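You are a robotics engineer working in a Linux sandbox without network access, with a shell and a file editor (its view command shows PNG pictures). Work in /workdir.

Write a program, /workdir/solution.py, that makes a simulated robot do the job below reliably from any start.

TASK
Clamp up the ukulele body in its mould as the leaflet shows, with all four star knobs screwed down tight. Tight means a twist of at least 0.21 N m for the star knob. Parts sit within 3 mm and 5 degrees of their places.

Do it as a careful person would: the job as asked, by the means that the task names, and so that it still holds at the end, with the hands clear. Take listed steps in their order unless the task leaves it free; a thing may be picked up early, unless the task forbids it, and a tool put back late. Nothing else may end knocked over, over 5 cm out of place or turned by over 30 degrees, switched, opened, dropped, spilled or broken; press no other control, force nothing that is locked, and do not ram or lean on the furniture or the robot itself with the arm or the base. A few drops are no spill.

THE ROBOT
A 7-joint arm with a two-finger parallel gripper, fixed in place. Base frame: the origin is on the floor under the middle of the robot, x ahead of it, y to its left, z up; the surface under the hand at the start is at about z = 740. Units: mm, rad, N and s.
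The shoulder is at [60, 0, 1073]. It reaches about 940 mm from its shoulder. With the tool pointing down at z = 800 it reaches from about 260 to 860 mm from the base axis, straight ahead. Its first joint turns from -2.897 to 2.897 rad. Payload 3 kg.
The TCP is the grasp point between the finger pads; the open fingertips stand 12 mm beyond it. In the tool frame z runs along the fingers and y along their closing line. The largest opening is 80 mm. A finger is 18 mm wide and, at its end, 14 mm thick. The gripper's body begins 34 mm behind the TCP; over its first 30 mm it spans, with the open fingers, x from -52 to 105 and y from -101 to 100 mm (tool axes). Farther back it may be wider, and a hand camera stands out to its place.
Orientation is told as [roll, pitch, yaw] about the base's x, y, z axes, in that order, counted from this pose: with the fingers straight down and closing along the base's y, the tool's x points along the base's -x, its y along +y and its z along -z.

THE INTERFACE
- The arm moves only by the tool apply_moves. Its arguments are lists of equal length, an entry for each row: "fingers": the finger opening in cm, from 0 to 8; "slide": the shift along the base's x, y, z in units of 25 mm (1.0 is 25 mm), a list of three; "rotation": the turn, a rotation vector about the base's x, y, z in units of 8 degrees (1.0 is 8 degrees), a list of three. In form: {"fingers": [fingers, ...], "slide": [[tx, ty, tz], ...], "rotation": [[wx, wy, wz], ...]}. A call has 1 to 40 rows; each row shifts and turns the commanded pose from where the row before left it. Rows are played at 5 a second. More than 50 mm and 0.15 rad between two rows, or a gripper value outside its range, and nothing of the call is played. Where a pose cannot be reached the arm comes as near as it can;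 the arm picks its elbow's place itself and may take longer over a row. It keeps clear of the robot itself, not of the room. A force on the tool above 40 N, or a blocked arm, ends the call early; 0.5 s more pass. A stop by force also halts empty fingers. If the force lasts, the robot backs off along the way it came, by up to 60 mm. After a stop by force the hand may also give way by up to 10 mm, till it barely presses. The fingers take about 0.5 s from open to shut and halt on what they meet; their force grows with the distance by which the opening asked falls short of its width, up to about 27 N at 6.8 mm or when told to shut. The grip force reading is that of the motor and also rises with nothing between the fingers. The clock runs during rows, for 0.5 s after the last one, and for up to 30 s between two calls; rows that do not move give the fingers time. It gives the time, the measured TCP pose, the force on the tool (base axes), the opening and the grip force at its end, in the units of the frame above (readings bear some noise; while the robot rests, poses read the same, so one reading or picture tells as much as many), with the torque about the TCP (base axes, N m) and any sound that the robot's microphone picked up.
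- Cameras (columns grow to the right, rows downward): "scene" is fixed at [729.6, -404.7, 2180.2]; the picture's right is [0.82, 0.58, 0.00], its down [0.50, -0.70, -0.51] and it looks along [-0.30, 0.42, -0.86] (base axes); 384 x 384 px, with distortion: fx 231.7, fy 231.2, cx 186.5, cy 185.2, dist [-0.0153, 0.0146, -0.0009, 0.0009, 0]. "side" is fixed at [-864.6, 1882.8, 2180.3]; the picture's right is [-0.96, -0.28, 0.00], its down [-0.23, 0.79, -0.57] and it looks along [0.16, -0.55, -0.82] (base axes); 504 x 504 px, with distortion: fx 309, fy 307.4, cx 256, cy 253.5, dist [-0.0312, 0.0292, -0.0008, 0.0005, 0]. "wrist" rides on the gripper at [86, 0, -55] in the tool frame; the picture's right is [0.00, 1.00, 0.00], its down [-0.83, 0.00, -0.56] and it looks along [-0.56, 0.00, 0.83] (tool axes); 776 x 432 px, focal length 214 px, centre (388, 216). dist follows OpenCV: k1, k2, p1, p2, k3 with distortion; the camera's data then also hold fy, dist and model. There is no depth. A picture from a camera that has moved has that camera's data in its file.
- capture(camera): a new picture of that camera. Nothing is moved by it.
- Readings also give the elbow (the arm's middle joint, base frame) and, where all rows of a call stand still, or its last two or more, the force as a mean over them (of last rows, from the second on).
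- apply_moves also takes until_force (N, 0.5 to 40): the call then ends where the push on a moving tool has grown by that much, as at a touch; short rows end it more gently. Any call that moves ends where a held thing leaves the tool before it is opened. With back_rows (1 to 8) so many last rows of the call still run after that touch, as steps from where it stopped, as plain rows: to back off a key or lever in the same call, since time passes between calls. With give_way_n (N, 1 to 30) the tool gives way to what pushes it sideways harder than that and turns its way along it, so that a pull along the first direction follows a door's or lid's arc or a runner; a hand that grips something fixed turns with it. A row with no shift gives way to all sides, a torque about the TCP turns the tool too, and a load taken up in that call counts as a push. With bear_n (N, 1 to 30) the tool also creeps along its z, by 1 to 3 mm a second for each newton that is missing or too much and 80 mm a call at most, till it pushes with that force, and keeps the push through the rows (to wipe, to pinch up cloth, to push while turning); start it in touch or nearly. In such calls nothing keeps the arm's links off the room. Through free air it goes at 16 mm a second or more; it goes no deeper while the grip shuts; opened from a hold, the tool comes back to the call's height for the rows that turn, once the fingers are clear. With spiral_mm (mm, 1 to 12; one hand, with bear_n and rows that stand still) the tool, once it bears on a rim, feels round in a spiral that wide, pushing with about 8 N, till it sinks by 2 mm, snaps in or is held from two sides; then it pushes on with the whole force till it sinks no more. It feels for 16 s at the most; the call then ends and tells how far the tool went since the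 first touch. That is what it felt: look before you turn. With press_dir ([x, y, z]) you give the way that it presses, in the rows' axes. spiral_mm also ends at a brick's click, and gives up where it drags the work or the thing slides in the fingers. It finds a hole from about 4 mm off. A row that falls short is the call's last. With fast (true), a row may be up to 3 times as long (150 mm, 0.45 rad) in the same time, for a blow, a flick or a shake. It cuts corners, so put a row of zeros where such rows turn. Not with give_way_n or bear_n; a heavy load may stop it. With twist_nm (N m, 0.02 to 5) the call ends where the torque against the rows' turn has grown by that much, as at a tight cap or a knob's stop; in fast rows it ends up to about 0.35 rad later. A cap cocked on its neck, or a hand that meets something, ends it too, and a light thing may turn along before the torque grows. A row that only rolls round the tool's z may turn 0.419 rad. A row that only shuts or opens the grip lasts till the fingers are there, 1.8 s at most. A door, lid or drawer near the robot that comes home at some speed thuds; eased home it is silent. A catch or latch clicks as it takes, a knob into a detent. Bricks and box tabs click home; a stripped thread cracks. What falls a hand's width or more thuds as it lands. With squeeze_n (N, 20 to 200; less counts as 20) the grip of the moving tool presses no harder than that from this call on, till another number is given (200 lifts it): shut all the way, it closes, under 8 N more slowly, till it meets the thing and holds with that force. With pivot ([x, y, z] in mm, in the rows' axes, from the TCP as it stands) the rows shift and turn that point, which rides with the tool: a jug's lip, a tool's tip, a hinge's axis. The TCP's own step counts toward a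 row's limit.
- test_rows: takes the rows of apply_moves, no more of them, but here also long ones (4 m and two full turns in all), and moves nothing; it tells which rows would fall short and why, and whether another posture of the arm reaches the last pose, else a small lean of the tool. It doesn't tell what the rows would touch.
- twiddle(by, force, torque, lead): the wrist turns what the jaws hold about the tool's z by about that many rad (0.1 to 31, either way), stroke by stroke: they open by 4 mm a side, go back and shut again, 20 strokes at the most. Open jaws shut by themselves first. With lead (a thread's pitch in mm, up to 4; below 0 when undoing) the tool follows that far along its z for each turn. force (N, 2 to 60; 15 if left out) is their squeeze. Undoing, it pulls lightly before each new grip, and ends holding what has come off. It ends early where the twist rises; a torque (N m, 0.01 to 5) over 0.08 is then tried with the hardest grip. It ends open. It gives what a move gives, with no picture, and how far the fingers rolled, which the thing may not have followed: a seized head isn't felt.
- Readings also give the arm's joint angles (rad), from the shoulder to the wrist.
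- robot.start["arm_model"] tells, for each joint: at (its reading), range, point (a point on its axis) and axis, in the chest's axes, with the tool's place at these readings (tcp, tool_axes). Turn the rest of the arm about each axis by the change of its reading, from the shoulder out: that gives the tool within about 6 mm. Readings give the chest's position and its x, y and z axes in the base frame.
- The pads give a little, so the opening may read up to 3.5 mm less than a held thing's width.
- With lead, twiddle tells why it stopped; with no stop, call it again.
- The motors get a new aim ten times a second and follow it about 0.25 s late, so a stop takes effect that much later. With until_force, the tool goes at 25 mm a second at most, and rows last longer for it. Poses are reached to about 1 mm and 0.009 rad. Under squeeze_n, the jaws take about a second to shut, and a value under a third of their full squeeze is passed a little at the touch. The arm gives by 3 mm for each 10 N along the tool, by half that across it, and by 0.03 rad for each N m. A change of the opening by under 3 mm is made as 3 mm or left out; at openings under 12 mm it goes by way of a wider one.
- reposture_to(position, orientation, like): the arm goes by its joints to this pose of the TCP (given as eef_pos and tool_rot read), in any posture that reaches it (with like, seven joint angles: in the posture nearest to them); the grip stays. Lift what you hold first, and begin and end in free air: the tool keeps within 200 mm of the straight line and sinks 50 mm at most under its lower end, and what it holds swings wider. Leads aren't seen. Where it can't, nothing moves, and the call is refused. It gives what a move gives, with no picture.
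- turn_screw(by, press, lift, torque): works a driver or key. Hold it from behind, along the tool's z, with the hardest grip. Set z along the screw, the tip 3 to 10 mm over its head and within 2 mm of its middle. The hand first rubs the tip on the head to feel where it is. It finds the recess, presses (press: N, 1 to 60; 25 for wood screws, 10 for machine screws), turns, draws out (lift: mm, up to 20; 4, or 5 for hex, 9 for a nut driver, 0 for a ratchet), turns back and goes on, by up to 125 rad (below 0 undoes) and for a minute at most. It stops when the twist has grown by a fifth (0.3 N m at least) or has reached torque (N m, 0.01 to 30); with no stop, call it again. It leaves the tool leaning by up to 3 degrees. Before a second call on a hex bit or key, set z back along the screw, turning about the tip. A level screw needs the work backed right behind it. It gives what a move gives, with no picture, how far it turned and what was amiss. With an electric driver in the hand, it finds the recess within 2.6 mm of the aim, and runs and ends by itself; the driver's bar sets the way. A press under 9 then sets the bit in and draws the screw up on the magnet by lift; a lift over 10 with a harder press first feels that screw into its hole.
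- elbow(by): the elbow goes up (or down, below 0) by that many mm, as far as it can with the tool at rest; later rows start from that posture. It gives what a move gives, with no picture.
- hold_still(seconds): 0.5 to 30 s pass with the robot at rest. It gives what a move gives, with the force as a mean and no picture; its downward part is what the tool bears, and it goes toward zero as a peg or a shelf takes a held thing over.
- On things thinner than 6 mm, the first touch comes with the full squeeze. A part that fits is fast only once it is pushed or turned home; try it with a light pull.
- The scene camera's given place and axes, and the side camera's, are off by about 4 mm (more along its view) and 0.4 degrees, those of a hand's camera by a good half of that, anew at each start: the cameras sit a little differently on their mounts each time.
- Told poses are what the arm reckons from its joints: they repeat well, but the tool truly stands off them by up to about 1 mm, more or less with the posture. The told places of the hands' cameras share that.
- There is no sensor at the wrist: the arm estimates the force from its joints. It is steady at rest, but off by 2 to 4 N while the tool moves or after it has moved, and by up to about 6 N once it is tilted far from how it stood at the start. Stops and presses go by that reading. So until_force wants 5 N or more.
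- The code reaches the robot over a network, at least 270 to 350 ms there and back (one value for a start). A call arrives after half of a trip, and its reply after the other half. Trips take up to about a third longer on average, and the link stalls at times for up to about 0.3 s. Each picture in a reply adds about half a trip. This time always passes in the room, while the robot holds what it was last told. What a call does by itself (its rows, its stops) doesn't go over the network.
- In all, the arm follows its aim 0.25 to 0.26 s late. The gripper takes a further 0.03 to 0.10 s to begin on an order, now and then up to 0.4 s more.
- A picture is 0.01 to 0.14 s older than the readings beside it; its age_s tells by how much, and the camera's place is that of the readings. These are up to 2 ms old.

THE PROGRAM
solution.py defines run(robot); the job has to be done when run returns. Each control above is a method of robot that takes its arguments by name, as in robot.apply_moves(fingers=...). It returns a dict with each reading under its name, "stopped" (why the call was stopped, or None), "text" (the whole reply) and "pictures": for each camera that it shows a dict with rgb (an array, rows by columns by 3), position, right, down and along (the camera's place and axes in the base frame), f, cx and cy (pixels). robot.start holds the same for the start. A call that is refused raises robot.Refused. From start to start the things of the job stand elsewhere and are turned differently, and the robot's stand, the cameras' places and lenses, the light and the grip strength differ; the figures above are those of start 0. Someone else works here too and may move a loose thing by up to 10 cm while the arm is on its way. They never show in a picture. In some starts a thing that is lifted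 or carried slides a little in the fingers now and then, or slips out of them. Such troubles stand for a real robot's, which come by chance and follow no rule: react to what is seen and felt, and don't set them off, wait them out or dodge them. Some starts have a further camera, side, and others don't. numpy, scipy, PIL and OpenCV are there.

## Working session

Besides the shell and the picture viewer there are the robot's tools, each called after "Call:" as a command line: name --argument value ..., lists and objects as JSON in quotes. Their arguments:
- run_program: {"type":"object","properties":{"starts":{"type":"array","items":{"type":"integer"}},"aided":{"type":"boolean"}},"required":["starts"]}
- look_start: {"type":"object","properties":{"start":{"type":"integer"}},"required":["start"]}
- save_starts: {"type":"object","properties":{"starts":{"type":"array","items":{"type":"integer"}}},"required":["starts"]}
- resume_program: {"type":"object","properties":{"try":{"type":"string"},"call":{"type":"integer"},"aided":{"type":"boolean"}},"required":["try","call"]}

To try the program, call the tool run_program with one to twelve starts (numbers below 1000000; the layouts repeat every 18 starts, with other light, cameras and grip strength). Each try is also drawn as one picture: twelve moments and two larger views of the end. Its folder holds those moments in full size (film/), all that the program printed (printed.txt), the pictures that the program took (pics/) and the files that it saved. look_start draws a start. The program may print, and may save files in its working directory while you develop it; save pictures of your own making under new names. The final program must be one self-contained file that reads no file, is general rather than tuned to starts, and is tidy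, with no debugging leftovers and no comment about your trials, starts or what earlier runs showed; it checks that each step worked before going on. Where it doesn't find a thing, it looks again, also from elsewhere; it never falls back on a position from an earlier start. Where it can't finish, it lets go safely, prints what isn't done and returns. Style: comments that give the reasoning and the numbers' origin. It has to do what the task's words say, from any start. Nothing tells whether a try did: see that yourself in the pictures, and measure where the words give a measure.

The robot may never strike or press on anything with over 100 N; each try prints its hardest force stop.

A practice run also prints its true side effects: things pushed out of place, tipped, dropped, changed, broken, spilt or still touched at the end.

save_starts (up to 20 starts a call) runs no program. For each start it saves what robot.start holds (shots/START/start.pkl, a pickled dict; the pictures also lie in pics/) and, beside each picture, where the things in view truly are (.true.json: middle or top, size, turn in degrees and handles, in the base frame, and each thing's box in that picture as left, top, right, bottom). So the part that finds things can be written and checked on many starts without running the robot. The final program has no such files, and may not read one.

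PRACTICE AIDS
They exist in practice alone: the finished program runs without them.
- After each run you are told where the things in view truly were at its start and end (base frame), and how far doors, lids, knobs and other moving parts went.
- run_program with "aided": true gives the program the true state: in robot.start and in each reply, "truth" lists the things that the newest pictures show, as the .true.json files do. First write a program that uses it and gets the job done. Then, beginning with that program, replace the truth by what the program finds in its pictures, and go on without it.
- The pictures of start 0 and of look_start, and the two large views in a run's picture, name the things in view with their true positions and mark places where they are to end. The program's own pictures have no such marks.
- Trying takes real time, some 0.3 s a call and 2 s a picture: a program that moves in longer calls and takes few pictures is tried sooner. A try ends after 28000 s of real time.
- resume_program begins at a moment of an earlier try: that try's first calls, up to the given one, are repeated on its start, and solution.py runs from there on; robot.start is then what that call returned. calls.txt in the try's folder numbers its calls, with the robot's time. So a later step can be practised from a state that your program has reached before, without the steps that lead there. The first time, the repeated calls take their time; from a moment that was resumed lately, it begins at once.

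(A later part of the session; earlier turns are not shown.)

```bash
cd /workdir; grep -v '^  *File\|^  *\^\|^    ' runs/018_start15/log.txt | sed 's/  */ /g' | cut -c1-420
```

```text
[6 c18 18s] mould [394.67 352.07 0. ] 44.98 0.92
[10 c30 52s] guesses [('wais', 0.96), ('neck', 0.94), ('tail', 0.92), ('neck', 0.58), ('tail', 0.46), ('neck', 0.41), ('tail', 0.39), ('tail', 0.38)]
[10 c30 52s] found waist spreader 0.96 at [ 218.3 -360.9 764.7] up [ 0. -0. 1.] x [0.51 0.86 0. ]
[10 c30 52s] found neck block 0.94 at [ 262.2 -268.8 764.5] up [ 0. -0. 1.] x [-0.38 0.93 0. ]
[10 c30 52s] found tail block 0.92 at [ 227.1 -190.8 777.2] up [-0. 0. 1.] x [ 0.8 -0.6 -0. ]
[14 c42 76s] guesses [('star', 0.93), ('star', 0.92), ('star', 0.91), ('star', 0.85), ('star', 0.54), ('star', 0.54), ('star', 0.52), ('star', 0.52)]
[14 c42 76s] found star knob 0.93 at [ -5. 454.5 762.2] up [-0. 0. 1.] x [ 0.81 -0.59 -0. ]
[14 c42 76s] found star knob 0.92 at [-133.3 428.3 762.2] up [-0. 0. 1.] x [ 0.66 -0.75 -0. ]
[14 c42 76s] found star knob 0.91 at [ 56.9 450.4 762.2] up [-0. 0. 1.] x [ 0.68 -0.73 -0. ]
[14 c42 76s] found star knob 0.85 at [187.5 472. 752.8] up [0.01 0.85 0.52] x [-0.98 -0.18 0.01]
[14 c42 76s] plan bent side stops 0 cost 1.44 grip [70.81 20.5 26.5 ] [-0.86 0.51 -0. ] tilt [0. 0.]
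[15 c45 80s] refit bent side [ 0.14 0.41 0.37 0.05 -0.03 0.02] 0.9
[15 c48 82s] gripped None 2.0 [-1.7 1.1 1.8] [ 0.35 0.4 0.13 0.13 -0.22 -0.04]
[16 c52 86s] held [ 0.3 0.2 -0.83] [0.08 0.26 0.59] 0.85 2.0
[16 c52 86s] mould [-0.39 -2.22 0.14 -0.17 0.02 -0.01] 0.95
[17 c56 90s] held [-0.01 -0.01 0.08] [0.14 0.03 0.03] 0.89 2.0
[17 c56 90s] enter 0 None [-1.1 0.9 -0.5] heights -4.26 -3.23 [-0.04 -0.05 32.15 -0.21 0.13 0.18]
[17 c57 92s] down None [-0.4 0.2 -0.7] [-0.18 0.23 1.05 -0.21 0.13 0.18]
[18 c60 96s] held [ 0.03 0.04 -0.02] [-0.19 -0.01 0.07] 0.87 2.0
[18 c60 96s] seated None [-2.4 -0.6 -0.9] [ 1.67 0.15 1.39 -0.1 0.41 0.11] (np.float64(0.5885718238556592), np.float64(1.5829122593264628))
[19 c64 99s] refit bent side [-0.37 0.05 -0.7 0.11 -0.24 -0.02] 0.83
[19 c64 99s] == bent side [-0.22 0.3 -0.7 -0.1 -0.25 -0.02]
[19 c64 99s] plan bent side stops 0 cost 1.39 grip [-70.81 20.5 26.5 ] [-0.86 -0.51 0. ] tilt [0. 0.]
[20 c67 101s] refit bent side [-0.31 0.57 0.68 0.06 -0.04 0.04] 0.89
[20 c70 102s] gripped None 2.0 [-1.7 0.6 0.7] [ 0.09 -0.3 -0.02 -0.19 -0.05 -0.09]
[21 c74 107s] held [-0.27 0.5 0.03] [-0.07 -0.09 -0.27] 0.9 2.0
[21 c74 107s] mould [ 1.07 0.04 -0.06 0.02 -0.09 -0.01] 0.96
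[21 c76 109s] slide None [-3.6 -0.1 -0.5]
[22 c80 112s] held [-0.05 0.04 0.22] [ 0.18 0.29 -0.06] 0.81 2.0
[22 c80 112s] enter 0 None [ 0. 1.9 -1.3] heights -4.48 -3.69 [-0.06 -0.14 31.96 -0.07 -0.33 0.07]
[22 c81 114s] down None [-1.2 2. -0.3] [-0.42 -0.37 0.34 0.05 0.14 0.07]
[23 c83 116s] held [ 0.03 -0.03 -0.15] [-0.08 -0.17 -0.01] 0.86 2.0
[23 c83 116s] seated None [-1.4 2. -0.1] [-0.61 -0.38 0.36 0.15 0.3 0.03] (np.float64(0.061099520289303655), np.float64(1.1071072277072744))
[24 c87 120s] refit bent side [ 0.51 -0.23 -0.22 -0.26 -0.12 0.05] 0.85
[24 c87 120s] == bent side [ 0.2 -0.53 -0.22 -0.27 0.1 0.05]
[24 c87 121s] plan neck block stops 0 cost 2.02 grip [ 0. -4.5 26.5] [1. 0. 0.] tilt [0. 0.]
[25 c90 123s] refit neck block [-0.19 0.29 0.49 0.36 -0.14 -0.29] 0.9
[25 c93 124s] gripped None 43.2 [-1.2 1.3 0.1] [-0.31 0.24 0.28 -0.03 -0.12 -0.26]
[26 c97 129s] held [ 0.34 0.34 -0.1 ] [-0.19 0.2 -0.41] 0.91 43.2
[26 c97 129s] mould [ 2.3 -1.25 0.14 -0.08 -0.17 -0.04] 0.94
[27 c101 133s] held [ 0.03 -0.02 -0. ] [-0.07 0.17 0.27] 0.9 43.2
[27 c101 133s] enter 0 None [-1. 0.1 0.6] heights -4.42 -4.09 [ 0.24 0.19 9.75 0.22 0.32 -0.49]
[27 c102 135s] down None [-1.4 2.7 -0.5] [ 0.38 -0.09 0.35 0.22 0.32 -0.49]
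[28 c104 137s] held [ 0.25 -0.04 -0.24] [-0.13 0.09 -0.32] 0.93 43.2
[28 c104 137s] seated None [-1.6 2.8 -0.5] [ 0.39 -0.39 0.69 0.12 0.45 -0.17] (np.float64(0.4951279220149445), np.float64(0.881689453548006))
[29 c108 139s] refit neck block [-0.43 0.37 -0.81 -0.27 0.46 -0.03] 0.95
[29 c108 139s] == neck block [-0.04 0.57 -0.8 0.14 0.52 -0.03]
[29 c108 140s] plan tail block stops 0 cost 1.81 grip [ 0. -4.5 26.5] [-1. -0. -0.] tilt [0. 0.]
[30 c111 142s] refit tail block [-0.19 -0.03 0.79 -0.28 -0.31 -0.62] 0.93
[30 c114 144s] gripped None 35.4 [-2.3 -0.8 2.3] [ 0.15 0.26 -0.02 0.05 -0.13 0.12]
[31 c118 148s] held [-0.41 0.16 0.17] [-0.38 0.91 -0.38] 0.93 35.4
[31 c118 148s] mould [ 1.68 -0.74 0.4 -0.03 -0.15 -0.01] 0.95
[32 c122 151s] held [ 0.75 0.04 -0.43] [-0.03 -0.51 -0.54] 0.92 35.4
[32 c122 151s] enter 0 None [0.6 0.2 1.2] heights -3.37 -3.2 [ 0.37 -0.5 10.72 0.52 0.07 0.43]
[32 c123 152s] down None [-1.6 0.2 0.3] [-0.43 0.04 0.78 0. 0.19 -0.03]
[33 c125 154s] held [ 0.47 -0.01 -0.36] [ 0.01 -0.22 0.03] 0.9 35.4
[33 c125 154s] seated None [-1.7 0.1 0.3] [-0.34 -0.41 1.36 0.23 0.18 -0.06] (np.float64(1.2762982122171707), np.float64(1.442639135889749))
[34 c129 156s] refit tail block [ 0.11 -0.63 1.8 0.3 0.44 -0.75] 0.95
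[34 c129 156s] == tail block [-0.36 -0.53 1.8 0.52 0.1 -0.75]
[34 c129 156s] plan waist spreader stops 0 cost 1.62 grip [ 0. 0. 12.] [0. 1. 0.] tilt [0. 0.]
[35 c132 158s] refit waist spreader [-0.56 0.19 -0.1 0.29 -0.34 -0.19] 0.97
[35 c135 159s] gripped None 18.4 [-2.4 -1.3 0.2] [-0. 0.27 0.1 0.06 -0.1 0.14]
[36 c139 163s] held [ 0.18 0.26 -0.23] [-0.34 0.19 0.05] 0.96 18.4
[36 c139 163s] mould [-0.69 1.07 0.16 0.03 0.04 0.01] 0.89
[36 c141 165s] slide None [-0.5 2.7 -1.1]
[37 c145 167s] held [ 1. 0.02 -0.65] [-0.16 0.3 0.01] 0.93 18.4
[37 c145 167s] enter 0 None [-2.1 0.5 -0.1] heights -3.68 -3.22 [-0.82 -0.05 10.55 -0.13 0.25 -0.07]
[37 c146 168s] down None [-3.2 -1.2 -0.5] [-0.44 -0.56 0.44 -0.24 0.08 -0.13]
[38 c148 169s] held [0.42 0.04 0.02] [ 0.17 -0.3 0.07] 0.91 18.4
[38 c148 169s] seated None [-3.3 -0.8 -0.6] [-0.8 -0.43 0.31 -0.52 -0.22 -0.2 ] (np.float64(0.04201050459005273), np.float64(0.5868981241937945))
[39 c152 172s] refit waist spreader [ 0.24 0.06 -0.62 0.15 -0. -0.22] 0.97
[39 c152 172s] == waist spreader [ 0.21 -0.13 -0.62 0.1 -0.11 -0.22]
[39 c152 172s] plan long brace stops 0 cost 0.93 grip [0. 0. 8.5] [-0. -1. -0.] tilt [0. 0.]
[40 c155 174s] refit long brace [ 0.03 0.68 -0.31 0.27 -0.31 0. ] 0.97
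[40 c158 175s] gripped None 6.1 [-0.5 0.2 1.1] [-0.05 0.36 -0.49 0.01 0.02 -0.01]
[41 c162 179s] held [ 0.19 0.45 -0.45] [ 0.63 -0.25 0.1 ] 0.96 6.1
[41 c162 179s] mould [-1.28 0.46 0.28 0.02 0.09 -0. ] 0.95
[42 c166 181s] held [-0.01 -0.02 -0.05] [-0.04 0.04 0.02] 0.96 6.1
[42 c166 181s] enter 0 None [-1.1 1.4 0.2] heights -4.16 -3.92 [-0.04 0.12 5.46 0.14 -0.08 0.11]
[42 c167 182s] down None [-0.7 -0.3 0.9] [ 0.46 0.05 0.56 0.14 -0.08 0.11]
[43 c169 183s] held [0. 0.01 0.02] [ 0.33 -0.06 0.01] 0.96 6.1
[43 c169 183s] seated None [-0.9 -0.2 1. ] [ 0.4 0.08 0.53 -0.2 -0.14 0.1 ] (np.float64(0.3164119145674249), np.float64(0.7455957142180978))
[44 c173 184s] refit long brace [-0.07 -0.06 -1.71 0.68 -0.72 0.08] 0.95
[44 c173 184s] == long brace [-0.09 0.01 -1.71 -0.03 -0.99 0.08]
[44 c173 185s] plan short brace stops 0 cost 1.02 grip [0. 0. 8.5] [-0. -1. -0.] tilt [0. 0.]
[45 c176 187s] refit short brace [-0.62 0.27 -0.3 0.38 -0.15 0.03] 0.95
[45 c179 188s] gripped None 6.1 [-2.5 2.5 0.7] [-0.38 0.13 -0.2 0.02 0.15 -0.31]
[46 c183 192s] held [ 0.34 0.28 -1.54] [ 0.13 -0.51 0.08] 0.9 6.1
[46 c183 192s] mould [ 0.77 0.09 0.1 -0.02 -0.07 -0. ] 0.97
[47 c187 194s] held [ 0.46 -0.05 0.11] [-1.55 0.85 0.05] 0.85 6.1
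[47 c187 194s] enter 0 None [-2.3 0.7 -0.1] heights -4.75 -3.36 [ 0.45 -0.3 5.44 1.88 0.67 0.27]
[47 c188 195s] down None [-0.9 0.3 -2.1] [ 0.31 -0.25 0.23 0.56 0.09 0.15]
[48 c190 196s] held [-0.19 0. 0.01] [ 0.1 0.02 -0.04] 0.93 6.1
[48 c190 196s] seated None [-0.8 0.1 -2.1] [ 0.5 -0.4 0.32 0.46 0.11 0.19] (np.float64(0.19756217844246748), np.float64(0.44426581281959443))
[49 c194 197s] refit short brace [ 1.25 0.26 -1.31 -0.76 -1.81 0.27] 0.96
[49 c194 197s] == short brace [ 1.07 -0.7 -1.31 -1.82 -0.74 0.27]
[49 c194 198s] plan medium brace stops 0 cost 5.13 grip [-34. 0. 8.5] [0. 1. 0.] tilt [0. 0.]
[50 c197 200s] refit medium brace [-0.2 0.21 0.17 -0.26 0.38 0.02] 0.96
[50 c200 201s] gripped None 6.1 [-0.3 0.5 0.8] [ 0.3 0.15 -0.54 -0.06 0.43 -0.43]
[51 c204 205s] held [-1.8 0.49 1.08] [ 0.89 -1.65 0.21] 0.86 6.1
[51 c204 205s] mould [ 0.3 -0.05 0.11 -0.05 -0.04 0.01] 0.91
[52 c208 208s] held [ 1.35 -0.05 -0.74] [ 0.17 0.96 -0.26] 0.87 6.1
[52 c208 208s] enter 0 stopped in row 4: [-1.3 0.7 1.6] heights -2.22 -0.4 [-1.06 0.65 8.19 -0.07 0.9 0.56]
[53 c213 216s] held [ 0.11 -0.02 0.05] [-0.29 0.43 0.07] 0.9 6.1
[53 c213 216s] enter 1.0 None [-2.3 1.4 0.8] heights -5.22 -4.31 [ 0.4 -0.53 4.73 0.62 0.42 -0.03]
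[53 c214 217s] down None [-2.5 1.9 0. ] [ 0.39 -0.52 -0.13 -0.01 0.02 0.04]
[54 c216 218s] held [ 0.01 -0.02 -0.39] [-0.06 -0.67 0.07] 0.93 6.1
[54 c216 218s] seated None [-2.4 2.1 0. ] [ 0.56 -0.38 0.76 0.05 -0.65 -0.05] (np.float64(0.10346376846371186), np.float64(1.4163037517517978))
[55 c220 220s] refit medium brace [ 0.18 -0.21 -0.45 0.09 -0.14 -0.19] 0.88
[55 c220 220s] == medium brace [-0.02 -0.28 -0.45 -0.04 -0.16 -0.19]
[55 c220 220s] plan soundboard stops 0 cost 1.68 grip [ 36.54 -36.03 7. ] [-0.98 -0.21 -0. ] tilt [0. 0.]
[56 c223 223s] refit soundboard [-0.3 -0.24 0.69 -0.1 -0.12 -0.11] 0.97
[56 c226 225s] gripped stopped in row 4: the force on the tool changed by as much as was asked; the commanded pose now lies on the row's line, as far along as the tool got 35.4 [-2.1 -0.5 -1.4] [-0.09 0.07 3.6 -0.12 -0.22 0.15]
[56 c228 227s] plan soundboard stops 0 cost 1.67 grip [ 36.54 -36.03 7. ] [-0.98 -0.21 -0. ] tilt [0.16 0. ]
[57 c231 228s] refit soundboard [ 1.06 -0.48 0.01 0.01 0.1 0.3 ] 0.97
[57 c234 231s] gripped stopped in row 4: the force on the tool changed by as much as was asked; the commanded pose now lies on the row's line, as far along as the tool got 35.4 [-2.8 2.4 -0.6] [-0.2 0.65 3.78 0.05 0.18 -0.15]
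[57 c236 232s] plan soundboard stops 0 cost 1.67 grip [ 36.54 -36.03 7. ] [-0.98 -0.21 -0. ] tilt [0.09 0. ]
[58 c239 233s] refit soundboard [ 1.2 -0.23 -0.38 0.05 -0.06 0.71] 0.97
[58 c242 236s] gripped stopped in row 4: the force on the tool changed by as much as was asked; the commanded pose now lies on the row's line, as far along as the tool got 35.0 [-1.7 0.4 -2. ] [ 0.95 -0.2 4.02 0.19 0.12 0.12]
[58 c244 238s] plan soundboard stops 0 cost 1.68 grip [ 36.54 -36.03 7. ] [-0.98 -0.21 -0. ] tilt [0.09 0. ]
[59 c247 240s] refit soundboard [ 2.46 -1.47 0.24 -0.09 0.05 1.64] 0.97
[59 c250 242s] gripped stopped in row 4: the force on the tool changed by as much as was asked; the commanded pose now lies on the row's line, as far along as the tool got 35.4 [-2. -0.1 -0.3] [ 0.05 0.32 3.86 0.07 0.07 -0.03]
[59 c252 244s] plan soundboard stops 0 cost 1.68 grip [ 36.54 -36.03 7. ] [-0.98 -0.21 -0. ] tilt [0.13 0. ]
[60 c255 245s] refit soundboard [ 1.5 -0.67 0.21 0.04 -0.02 1.3 ] 0.97
[60 c258 248s] gripped None 35.0 [-1.4 1.5 6.9] [ 0.01 1.06 3.51 -0.25 -0.54 -0.13]
[61 c262 254s] held [0.29 0.12 2.22] [-0.1 -1.99 -1.51] 0.62 35.0
[61 c262 254s] mould [-1.37 0.39 0.32 0.04 0.07 -0.03] 0.95
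[62 c266 259s] held [-1.29 0.57 1.73] [-0.16 -1.84 -1.08] 0.92 35.0
[62 c266 259s] enter 0 None [-2.2 -0.8 -0.1] heights -9.94 2.02 [-1.34 0.71 6.64 1.83 0.9 0.89]
[63 c271 269s] held [-0.03 0.01 0.01] [ 0.02 -0.03 -0.11] 0.95 35.0
[63 c271 269s] enter 1.0 None [-0.4 0.2 -0.8] heights -4.03 -3.74 [ 0.61 -0.31 6.71 0.03 0.04 0.06]
[63 c272 270s] down None [-0.3 2.6 -0.7] [-0.17 -0.24 0.21 0.03 0.04 0.06]
[64 c274 271s] held [-0.02 0. -0.02] [ 0.01 0.01 -0.03] 0.95 35.0
[64 c274 271s] seated None [-0.2 2.6 -0.7] [-0.12 -0.31 0.41 0.02 0.03 0.08] (np.float64(0.32099211238221415), np.float64(0.49919724884887273))
[65 c278 274s] refit soundboard [ 0.32 -0.2 -0.8 -0.11 -0.09 -0.14] 0.97
[65 c278 274s] == soundboard [ 0.08 -0.37 -0.8 -0.14 0.02 -0.14]
[65 c278 274s] plan clamp bar stops 0 cost 2.53 grip [0. 0. 7.5] [0. 1. 0.] tilt [0. 0.]
[66 c281 276s] refit clamp bar [-0.16 0.08 -0.45 0.47 -0.08 -0.09] 0.95
[66 c284 277s] gripped None 23.5 [-2.3 -1.1 -0.4] [ 0.26 0.13 -0.15 0.02 -0. -0.08]
[67 c288 281s] held [-0.06 0.35 0.08] [ 0.49 0.62 -0.16] 0.97 23.5
[67 c288 281s] mould [-0.33 -0.4 0.09 -0.03 0.04 -0.07] 0.96
[68 c292 284s] held [ 0.01 0. -0.09] [-0. -0.08 0.02] 0.97 23.5
[68 c292 284s] enter 0 None [-1.9 1.6 -0.3] heights -4.89 -4.28 [ 0.38 -0.26 26.52 -0.09 -0.14 0.03]
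[68 c293 285s] down None [-1.1 0.9 -0.8] [ 0.67 0.3 -0.08 -0.09 -0.14 0.03]
[69 c295 286s] held [0.03 0.03 0.27] [ 0.05 -0.22 0.11] 0.96 23.5
[69 c295 286s] seated None [-1.2 0.8 -0.8] [ 0.6 0.4 -0.26 -0.15 -0.36 -0.09] (np.float64(-1.0271519191686593), np.float64(0.5155796114896702))
[70 c299 288s] refit clamp bar [-0.99 -1.06 -1.69 -1.96 -3.96 -0.16] 0.94
[70 c299 288s] == clamp bar [-1.45 -0.05 -1.69 -4.18 -1.43 -0.16]
[70 c299 288s] plan clamp bar stops 0 cost 1.44 grip [0. 0. 7.5] [0. 1. 0.] tilt [0. 0.]
[71 c302 290s] refit clamp bar [-0.52 0.2 -0.27 -0.02 0.2 -0.07] 0.95
[71 c305 291s] gripped None 23.5 [-1.6 -0.4 0.3] [ 0.5 -0.21 0.07 0.1 0.04 -0.09]
[72 c309 295s] held [-0.03 0.42 0.19] [ 0.6 0.42 -0.17] 0.88 23.5
[72 c309 295s] mould [-0.35 0.42 -0.08 -0.02 0.05 0.03] 0.96
[73 c313 298s] held [ 0. 0.01 -0.14] [ 0.01 -0.08 0. ] 0.87 23.5
[73 c313 298s] enter 0 None [-1.5 1.5 -0.5] heights -3.95 -3.94 [ 0.21 0.29 27.16 -0. 0. 0.02]
[73 c314 299s] down None [-1.4 1.4 -0.5] [ 0.35 0.58 0.36 -0. 0. 0.02]
[74 c316 301s] held [ 0.02 -0.08 0.25] [-0.1 -0.16 0.17] 0.95 23.5
[74 c316 301s] seated None [-1.4 1.3 -0.6] [ 0.42 0.59 0.31 0.1 -0.15 -0.15] (np.float64(-0.022721797186591175), np.float64(0.6370647560582938))
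[75 c320 303s] refit clamp bar [ 0.3 0.74 -1.8 -1.05 -2.29 -0.23] 0.94
[75 c320 303s] == clamp bar [ 0.74 0.31 -1.8 -2.36 -0.87 -0.23]
[75 c320 303s] plan washer stops 0 cost 2.92 grip [0. 0. 9.] [0. 1. 0.] tilt [0. 0.]
[76 c323 305s] refit washer [-0.65 0.29 -0.24 0.21 0.28 -0.24] 0.69
[76 c326 307s] gripped None 20.7 [-0.6 1.7 2. ] [-0.71 0.47 -0.06 0.04 0.04 0.36]
[77 c330 312s] held [-0.66 0.26 0.3 ] [-0.53 -2.36 -0. ] 0.83 20.7
[77 c330 312s] mould [ 0.14 -0.32 0.32 -0.05 -0.01 -0.01] 0.94
[78 c334 316s] held [ 0.29 -0.18 -0.17] [-1.15 0.48 -0.23] 0.9 20.7
[78 c334 316s] enter 0 stopped in row 4: [-1.4 1.2 0.7] heights -1.44 -0.72 [ 0.5 -0.11 14.02 1.05 0.85 0.15]
[79 c339 327s] held [-0.02 -0.03 0.04] [-0.22 0.13 -0.06] 0.88 20.7
[79 c339 327s] enter 1.0 None [-0.5 2.5 -1.7] heights -4.19 -4.04 [ 0.99 -0.43 10.99 -0.28 0.12 -0.38]
[79 c340 329s] down None [-1.2 -0.2 0.4] [ 0.9 -0.07 2.89 -0.27 0.24 -0.38]
[80 c342 331s] held [-0.38 0.03 0.34] [ 0.02 -0.39 0.05] 0.86 20.7
[80 c342 331s] seated None [-1.2 -0.3 0.4] [ 1.4 0. 2.63 -0.3 -0.15 -0.42] (np.float64(2.5447386264470424), np.float64(2.7184453679742546))
[81 c346 333s] refit washer [-1.06 -1.45 0.44 0.8 -0.11 0.2 ] 0.8
[81 c346 333s] == washer [-1.78 -0.28 0.44 0.48 -0.64 0.2 ]
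[81 c346 334s] plan washer stops 0 cost 2.33 grip [0. 0. 9.] [0. 1. 0.] tilt [0. 0.]
[82 c349 336s] refit washer [-0.62 0.24 -0.12 0.43 0.41 -0.15] 0.68
[82 c352 337s] gripped None 20.7 [-2.8 1.6 0.4] [ 0.04 -0.02 -0.68 -0.11 0.15 0.05]
[83 c357 342s] held [-1. 0.32 -0.51] [-0.23 -0.86 -0.14] 0.89 20.7
[83 c357 342s] mould [ 0.54 0.12 -0.25 0.03 -0.07 0.01] 0.95
[84 c361 345s] held [-0.14 0.01 0.17] [-0.08 -0.05 -0.11] 0.88 20.7
[84 c361 345s] enter 0 stopped in row 4: [-3. -0.1 -1.3] heights -0.92 -0.83 [-0.12 0.69 14.23 0.11 0.14 0.15]
[85 c366 349s] held [ 0.08 -0.03 0.1 ] [ 0.1 -1.86 -0.01] 0.87 20.7
[85 c366 349s] enter 1.0 stopped in row 7: [-1.3 1.9 -3.9] heights -0.13 0.66 [ 0.39 0.04 15.37 1.77 0.98 0.17]
[86 c371 353s] held [ 0.17 -0.01 -0.04] [-0.05 -0.68 -0.1 ] 0.88 20.7
[86 c371 353s] enter 1.0 stopped in row 7: [-2.1 2.3 0.6] heights -0.11 0.28 [ 0.33 -0.49 15.19 0.61 0.58 0.26]
[87 c376 356s] held [ 0.44 0.01 -0.2 ] [-0.1 -1.18 -0.14] 0.89 20.7
[87 c376 356s] enter 1.5 stopped in row 7: [-1.2 1.1 0.6] heights -0.03 0.46 [ 0.26 -1.65 15.32 1.08 0.5 0.02]
[88 c381 362s] held [0. 0.03 0.01] [-0. -0.03 -0.2 ] 0.87 20.7
[88 c381 362s] enter 1.5 stopped in row 7: [-1.1 2.4 0.5] heights 0.02 0.17 [-0.72 -0.27 15.2 -0.02 0.29 0.19]
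[89 c386 375s] held [ 0.25 0.05 -0.15] [ 0.3 0.12 -0.03] 0.86 20.7
[89 c386 375s] enter 2.0 None [-1.4 1.3 0.7] heights -4.18 -3.89 [-0.11 0.06 11.06 -0.08 -0.54 0.28]
[89 c387 376s] down None [-1.9 1.8 -0.6] [ 0.04 0.29 3.17 0.05 -0.08 0.25]
[90 c389 382s] held [-0.02 0.03 0. ] [ 0.07 -0.06 -0.07] 0.88 20.7
[90 c389 382s] seated None [-2.1 1.8 -0.6] [-0.21 0.37 3.16 0.14 -0.1 0.33] (np.float64(3.1165275173267446), np.float64(3.20278132536248))
[91 c393 384s] refit washer [ 0.19 0.2 -0.83 0.54 1.33 -0. ] 0.8
[91 c393 384s] == washer [ 0.27 0. -0.83 1.32 0.56 -0.01]
[91 c393 384s] plan washer stops 0 cost 4.1 grip [0. 0. 9.] [0. 1. 0.] tilt [0. 0.]
[92 c396 386s] refit washer [-0.73 0.18 -0.3 0.28 0.28 -0.13] 0.69
[92 c399 387s] gripped None 20.7 [-1.9 1.8 -0.5] [-0.45 0.33 0. -0.28 0.29 -0.26]
[93 c403 392s] held [-0.56 0.16 -0.03] [-0.89 -0.73 -0.14] 0.91 20.7
[93 c403 392s] mould [ 0.24 -0.43 -0.02 -0.05 -0.02 0.03] 0.9
[94 c407 397s] held [ 0.5 0.05 -0.29] [ 0.91 -2.44 0.09] 0.87 20.7
[94 c407 397s] enter 0 None [1.4 3.4 0.1] heights -3.63 -2.32 [ 0.8 -0.02 12.13 -0.78 -2.66 -0.4 ]
[94 c408 400s] down None [ 0.6 2.5 -0.9] [ 0.79 0.03 3.42 0.03 -0.26 -0.25]
[95 c410 403s] held [-0.4 0. 0.39] [-0.47 0.43 -0.01] 0.86 20.7
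[95 c410 403s] seated None [ 0. 2. -0.2] [ 1.1 0.11 3.01 0.5 0.17 -0.27] (np.float64(2.886707696985127), np.float64(3.1406755577617105))
[96 c414 406s] refit washer [-0.1 -0.36 -0.23 1.47 -1.1 -0.04] 0.78
[96 c414 406s] == washer [-0.32 -0.18 -0.23 0.27 -1.82 -0.04]
[96 c414 406s] plan washer stops 0 cost 2.8 grip [0. 0. 9.] [0. 1. 0.] tilt [0. 0.]
[97 c417 408s] refit washer [-0.83 0.56 -0.11 0.43 0.36 -0.28] 0.67
[97 c420 409s] gripped None 20.7 [-3. 0.5 -1. ] [-0.37 -0. 0.21 -0.23 0. 0.29]
[98 c425 415s] held [-0.32 0.26 0.22] [-0.39 -0.58 -0.06] 0.86 20.7
[98 c425 415s] mould [ 0.7 -1.24 -0.3 -0.07 -0.07 -0.02] 0.86
[99 c429 417s] held [ 0.21 -0.01 -0.13] [-0.34 0.12 -0.06] 0.86 20.7
[99 c429 417s] enter 0 None [0.2 1.9 0.7] heights -4.96 -4.64 [-0.27 0.32 10.3 -0.55 0.22 0. ]
[99 c430 418s] down None [-1.8 1.3 -0.1] [-0.19 0.61 2.2 -0.05 0.17 -0.05]
[100 c432 419s] held [ 0.17 0.01 -0.13] [-0.28 -0.24 -0.13] 0.87 20.7
[100 c432 419s] seated None [-2. 1.5 0.1] [-0.33 0.59 2.33 -0.04 0.63 0.08] (np.float64(2.171097247638386), np.float64(2.4910997412026745))
[101 c436 421s] refit washer [ 0.04 0.14 -0.84 0.76 1. 0.12] 0.77
[101 c436 421s] == washer [ 0.12 0.07 -0.84 1.25 0.17 0.12]
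[101 c436 422s] plan star knob stops 0 cost 1.5 grip [0. 0. 8.] [-0. -1. -0.] tilt [0. 0.]
[102 c440 424s] refit star knob [ 0.28 -0.4 1.04 0.16 0.06 0.14] 0.92
[102 c443 425s] gripped None 25.8 [-2.5 1.9 0.8] [-0.44 -0.54 0.46 0.01 -0.03 0.38]
[103 c447 430s] held [0.16 0.37 1.07] [ 0.17 -0.55 1.34] 0.76 25.8
[103 c447 430s] mould [ 1.79 -1.13 0.28 -0.07 -0.13 -0.06] 0.94
[104 c451 435s] held [-0.3 0.15 0.37] [ 0.39 -1.03 0.85] 0.76 25.8
[104 c451 435s] knob on stopped in row 4: the force on the tool changed by as much as was asked; the commanded pose now lies on the row's line, as far along as the tool got [-2.1 0. -1.4] [ 1.25 -0.45 12.14 0.85 -0.87 -0.83] 12.1
[104 c452 485s] t: 898.2 | eef_pos: [427.9, 464.8, 862.8] | tool_rot: [0.005, -0.01, -1.468] | force: [-1.5, 1.6, 0.2] | mean force: [-1.73, 1.59, 0.29] | torque: [-0.11, -0.12, 0.0] | opening: 40.8 | gripper_force: 0.0 | joint angles: [1.506, 0.527, -0.616, 2.04, 0.443, 0.712, 2.077] | elbow: [121.9, 212.9, 1312.1] | chest position: [-0.1, 0.3, 1073.0] | chest axes: [[1.0, 0.0, 0.0], [0.0, 1.0, 0.0], [0.0, 0.0, 1.0]
[104 c453 535s] t: 958.9 | eef_pos: [428.1, 463.8, 860.5] | tool_rot: [-0.012, 0.002, -1.479] | force: [0.0, 1.3, -1.2] | mean force: [-0.94, 1.32, -1.11] | torque: [-0.21, 0.16, 0.24] | opening: 40.8 | gripper_force: 0.0 | joint angles: [1.477, 0.524, -0.59, 2.039, 0.454, 0.716, 2.073] | elbow: [126.0, 211.9, 1311.9] | chest position: [-0.1, 0.3, 1073.0] | chest axes: [[1.0, 0.0, 0.0], [0.0, 1.0, 0.0], [0.0, 0.0, 1.
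[104 c454 585s] t: 1013.2 | eef_pos: [428.4, 464.5, 858.4] | tool_rot: [0.002, 0.017, -0.163] | force: [-1.0, 1.3, -0.4] | mean force: [-1.09, 1.27, -0.32] | torque: [-0.06, -0.06, -0.03] | opening: 40.5 | gripper_force: 0.1 | joint angles: [1.072, 0.449, -0.176, 2.053, 0.152, 0.658, 0.955] | elbow: [173.0, 178.0, 1322.0] | chest position: [-0.1, 0.3, 1073.0] | chest axes: [[1.0, 0.0, 0.0], [0.0, 1.0, 0.0], [0.0, 0.0
[105 c458 588s] refit star knob [ 0.17 0.19 -0.94 -0.63 0.36 4.41] 0.85
[105 c458 588s] == star knob [ 0.25 0.02 -0.94 -0.19 0.69 4.41]
[105 c458 588s] plan star knob stops 0 cost 1.28 grip [0. 0. 8.] [0. 1. 0.] tilt [0. 0.]
[106 c461 591s] refit star knob [ 0.44 -0.25 1.15 0.29 0.24 -0.32] 0.92
[106 c464 592s] gripped None 25.8 [-3. 3. -0.7] [-0.39 -0.07 -0.75 -0.12 -0.26 0.01]
[107 c468 597s] held [-0.38 0.27 0.06] [-0.1 -0.88 -0.07] 0.84 25.8
[107 c468 597s] mould [-0.97 -2.3 0.02 -0.17 0.05 -0.03] 0.93
[108 c472 604s] held [ 0.4 0.05 -0.25] [0.18 0.39 0.43] 0.81 25.8
[108 c472 604s] knob on None [-2.9 2.6 1. ] [-0.39 -0.39 9.07 -0.58 0.12 -0.39] 12.1
[108 c473 688s] t: 1108.0 | eef_pos: [282.8, 319.2, 860.6] | tool_rot: [-0.025, -0.014, -0.622] | force: [-2.5, 1.6, 0.5] | mean force: [-2.57, 1.57, 0.47] | torque: [-0.1, -0.28, 0.09] | opening: 41.1 | gripper_force: 0.1 | joint angles: [0.527, -0.014, 0.438, 2.747, -0.017, 0.431, 1.602] | elbow: [103.0, 66.1, 1390.1] | chest position: [-0.1, 0.3, 1073.0] | chest axes: [[1.0, 0.0, 0.0], [0.0, 1.0, 0.0], [0.0, 0.0, 
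[108 c474 754s] t: 1168.6 | eef_pos: [282.7, 319.0, 860.4] | tool_rot: [-0.028, -0.004, -0.625] | force: [-2.5, 1.8, 0.0] | mean force: [-2.5, 1.68, 0.17] | torque: [-0.1, -0.19, 0.08] | opening: 41.1 | gripper_force: 0.2 | joint angles: [0.482, -0.012, 0.483, 2.745, 0.007, 0.433, 1.581] | elbow: [104.0, 65.9, 1390.0] | chest position: [-0.1, 0.3, 1073.0] | chest axes: [[1.0, 0.0, 0.0], [0.0, 1.0, 0.0], [0.0, 0.0, 1.
[108 c475 814s] t: 1228.6 | eef_pos: [283.4, 319.2, 858.4] | tool_rot: [-0.037, 0.005, -0.626] | force: [0.2, 2.3, 1.0] | mean force: [-0.13, 2.35, 1.02] | torque: [-0.3, 0.07, 0.15] | opening: 41.1 | gripper_force: 0.0 | joint angles: [0.483, 0.0, 0.476, 2.738, 0.012, 0.44, 1.574] | elbow: [106.8, 67.9, 1389.1] | chest position: [-0.1, 0.3, 1073.0] | chest axes: [[1.0, 0.0, 0.0], [0.0, 1.0, 0.0], [0.0, 0.0, 1.0]] | 
[108 c476 870s] t: 1289.5 | eef_pos: [282.8, 319.5, 856.7] | tool_rot: [-0.033, 0.001, -0.632] | force: [-1.1, 1.1, -1.3] | mean force: [-0.97, 1.19, -0.98] | torque: [-0.08, -0.11, 0.21] | opening: 41.1 | gripper_force: 0.0 | joint angles: [0.487, 0.005, 0.473, 2.74, 0.002, 0.431, 1.59] | elbow: [109.0, 67.9, 1389.0] | chest position: [-0.1, 0.3, 1073.0] | chest axes: [[1.0, 0.0, 0.0], [0.0, 1.0, 0.0], [0.0, 0.0, 1.
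[109 c480 872s] refit star knob [ 3.16 -0.58 -2.84 -3.9 -5.67 -0.5 ] 0.36
[109 c480 872s] == star knob [ 1.83 -2.64 -2.84 -6.77 -1.26 -0.52]
[109 c480 872s] plan star knob stops 0 cost 1.46 grip [0. 0. 8.] [0. 1. 0.] tilt [0. 0.]
[110 c484 875s] refit star knob [ 0.67 -0.41 1. 0.25 -0.05 0.51] 0.91
[110 c487 877s] gripped None 25.8 [-1.5 0.9 0.9] [-0.3 -0.39 0.4 -0.25 0.04 0.15]
[111 c491 883s] held [-0.24 0.29 0.72] [ 0.21 -0.82 -1.01] 0.76 25.8
[111 c491 883s] mould [-0.86 -1.75 0.22 -0.13 0.05 0.08] 0.64
[112 c495 888s] held [ 0.17 0.07 -0.11] [ 0.49 -0.33 1.61] 0.73 25.8
[112 c495 888s] knob on None [-2.8 3.1 0.8] [ 0.1 -0.84 8.53 0.03 -0.62 -1.77] 12.1
[112 c496 940s] t: 1390.7 | eef_pos: [520.0, 372.4, 857.6] | tool_rot: [0.009, -0.016, -1.688] | force: [-1.6, 3.2, 0.1] | mean force: [-1.26, 2.82, 0.05] | torque: [-0.23, 0.02, 0.14] | opening: 41.1 | gripper_force: 0.1 | joint angles: [1.292, 0.539, -0.62, 2.042, 0.452, 0.703, 2.075] | elbow: [167.2, 198.0, 1310.1] | chest position: [-0.1, 0.3, 1073.0] | chest axes: [[1.0, 0.0, 0.0], [0.0, 1.0, 0.0], [0.0, 0.0, 1.
[112 c497 995s] t: 1450.8 | eef_pos: [520.4, 372.2, 854.7] | tool_rot: [-0.01, -0.007, -1.705] | force: [-1.3, 1.8, -1.2] | mean force: [-0.91, 1.73, -0.79] | torque: [-0.13, -0.05, 0.05] | opening: 41.1 | gripper_force: 0.0 | joint angles: [1.274, 0.545, -0.607, 2.035, 0.473, 0.716, 2.07] | elbow: [170.0, 197.9, 1308.0] | chest position: [-0.1, 0.3, 1073.0] | chest axes: [[1.0, 0.0, 0.0], [0.0, 1.0, 0.0], [0.0, 0.0,
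[112 c498 1057s] t: 1511.9 | eef_pos: [520.3, 372.4, 852.8] | tool_rot: [-0.016, 0.004, -1.717] | force: [-1.3, 2.5, 0.2] | mean force: [-0.87, 2.04, -0.01] | torque: [-0.4, -0.02, 0.19] | opening: 41.1 | gripper_force: 0.0 | joint angles: [1.262, 0.543, -0.595, 2.037, 0.485, 0.709, 2.072] | elbow: [172.1, 197.0, 1308.1] | chest position: [-0.1, 0.3, 1073.0] | chest axes: [[1.0, 0.0, 0.0], [0.0, 1.0, 0.0], [0.0, 0.0,
[112 c499 1079s] t: 1535.4 | eef_pos: [520.0, 372.3, 852.3] | tool_rot: [0.005, 0.023, 0.395] | force: [-1.6, 1.7, 0.2] | mean force: [-1.56, 1.74, 0.17] | torque: [-0.28, -0.21, 0.1] | opening: 40.5 | gripper_force: 0.0 | joint angles: [0.791, 0.457, -0.112, 2.047, 0.099, 0.66, 0.215] | elbow: [216.7, 144.9, 1319.9] | chest position: [-0.1, 0.3, 1073.0] | chest axes: [[1.0, 0.0, 0.0], [0.0, 1.0, 0.0], [0.0, 0.0, 1.0
[113 c503 1081s] refit star knob [ -0.25 0.14 -2.08 3.26 2.13 -10.61] 0.68
[113 c503 1081s] == star knob [ -0.07 0.28 -2.08 3.84 -0.79 -10.6 ]
[113 c503 1084s] plan star knob stops 1 cost 9.15 grip [0. 8. 9.5] [-1. -0. -0.] tilt [31.55 36.87]
[114 c506 1086s] refit star knob [ 0.68 0.02 0.72 1.58 2.17 -0.48] 0.74
[114 c509 1088s] gripped None 29.2 [1.6 0. 0.2] [-0.71 -0.05 -0.13 0.05 0.09 -0.01]
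[115 c513 1093s] held [-0.49 0.24 -0.65] [ 0.03 4.68 -0.39] 0.88 29.2
[115 c515 1095s] set down stopped in row 3: the force on the tool changed by as much as was asked; the commanded pose now lies on the row's line, as far along as the tool got [-3.2 0.7 0.7] [ 0.16 0.11 1.39 -0.01 -0.05 -0.13]
[115 c517 1097s] plan star knob stops 0 cost 3.47 grip [ 0. 0. 12.5] [-1. -0. -0.] tilt [53.13 0. ]
[116 c520 1099s] refit star knob [ 0.15 0.06 0.33 0.11 0.03 -0.25] 0.95
[116 c523 1100s] gripped None 29.6 [1.5 3.4 0.8] [ 0.52 0.1 -0.22 -0.13 -0.07 0.04]
[117 c528 1106s] held [ 1.12 0.31 -0.95] [ 0.69 -1.6 0.9 ] 0.86 29.6
[117 c528 1107s] mould [-0.01 -0.38 -0.18 -0.04 -0. -0.01] 0.75
[118 c532 1114s] held [ 0.12 0.08 -0.03] [-0.07 0.19 -0.57] 0.89 29.6
[118 c532 1114s] knob on stopped in row 4: the force on the tool changed by as much as was asked; the commanded pose now lies on the row's line, as far along as the tool got [0.2 1.2 1.3] [-0.71 -0.52 9.42 -0.44 -0.02 0.6 ] 12.1
[118 c533 1185s] t: 1671.4 | eef_pos: [374.6, 226.8, 865.3] | tool_rot: [-0.002, -0.039, -0.963] | force: [0.5, 1.7, -1.4] | mean force: [0.5, 1.83, -1.48] | torque: [0.04, 0.08, 0.13] | opening: 45.9 | gripper_force: 0.0 | joint angles: [0.309, -0.037, 0.323, 2.765, -0.066, 0.415, 1.655] | elbow: [116.2, 44.9, 1391.8] | chest position: [-0.1, 0.3, 1073.0] | chest axes: [[1.0, 0.0, 0.0], [0.0, 1.0, 0.0], [0.0, 0.0, 1
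[118 c534 1246s] t: 1732.5 | eef_pos: [374.1, 227.4, 866.3] | tool_rot: [0.007, -0.038, -0.97] | force: [0.1, 1.3, -1.1] | mean force: [-0.3, 1.28, -0.73] | torque: [-0.16, 0.08, 0.17] | opening: 46.6 | gripper_force: 0.1 | joint angles: [0.274, -0.042, 0.363, 2.77, -0.061, 0.407, 1.663] | elbow: [114.0, 45.0, 1392.2] | chest position: [-0.1, 0.3, 1073.0] | chest axes: [[1.0, 0.0, 0.0], [0.0, 1.0, 0.0], [0.0, 0.0, 1.
[118 c535 1312s] t: 1793.8 | eef_pos: [373.0, 227.3, 870.1] | tool_rot: [0.002, -0.04, -0.974] | force: [-1.5, 0.2, -1.0] | mean force: [-1.34, 0.2, -0.94] | torque: [0.06, -0.09, 0.15] | opening: 46.6 | gripper_force: 0.0 | joint angles: [0.239, -0.058, 0.401, 2.772, -0.042, 0.422, 1.651] | elbow: [108.0, 44.9, 1392.9] | chest position: [-0.1, 0.3, 1073.0] | chest axes: [[1.0, 0.0, 0.0], [0.0, 1.0, 0.0], [0.0, 0.0, 
[118 c536 1376s] t: 1855.2 | eef_pos: [373.3, 226.7, 870.8] | tool_rot: [0.003, -0.039, -0.979] | force: [-1.3, 1.2, -1.8] | mean force: [-1.23, 1.25, -1.86] | torque: [-0.07, -0.14, 0.1] | opening: 45.2 | gripper_force: 0.1 | joint angles: [0.237, -0.061, 0.403, 2.772, -0.033, 0.424, 1.649] | elbow: [107.1, 44.9, 1393.2] | chest position: [-0.1, 0.3, 1073.0] | chest axes: [[1.0, 0.0, 0.0], [0.0, 1.0, 0.0], [0.0, 0.0
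[119 c540 1378s] refit star knob [ 1.88 -3.12 -3.91 0.09 -0.77 1.93] 0.38
[119 c540 1378s] == star knob [-0.88 -3.53 -3.91 -0.48 -0.61 1.93]
```

```bash
cd /workdir; ls; ls dev; wc -l dev/[a-w]_*.py dev/x4.py; cat dev/build.sh
```

```text
__pycache__
dev
pics
runs
shots
solution.py
start0
v
a_head.py
alltruth.pkl
b_shape.py
base0.py
build.sh
c_parts.py
c_zkit.py
d_vision.py
e_arm.py
f_find.py
f_plan.py
fix0.pkl
g_cell.py
h_job.py
leaflets.pkl
lib.py
m1.py
m2.py
m3.py
m4.py
m5.py
m6.py
mlib.py
mould.pkl
surveys.pkl
t1.py
t10.py
t11.py
t12.py
t13.py
t14.py
t15.py
t16.py
t17.py
t18.py
t19.py
t2.py
t20.py
t3.py
t4.py
t5.py
t6.py
t7.py
t8.py
t9.py
tri.py
truth0.py
v1.py
vis.py
x1.py
x2.py
x3.py
x4.py
x5.py
   89 dev/a_head.py
  133 dev/b_shape.py
   97 dev/c_parts.py
  158 dev/c_zkit.py
  251 dev/d_vision.py
  265 dev/e_arm.py
   89 dev/f_find.py
   78 dev/f_plan.py
  179 dev/g_cell.py
  188 dev/h_job.py
   26 dev/x4.py
 1553 total
#!/bin/bash
cd /workdir; cat dev/[a-w]_*.py "$@" > solution.py; python3 -m py_compile solution.py
```

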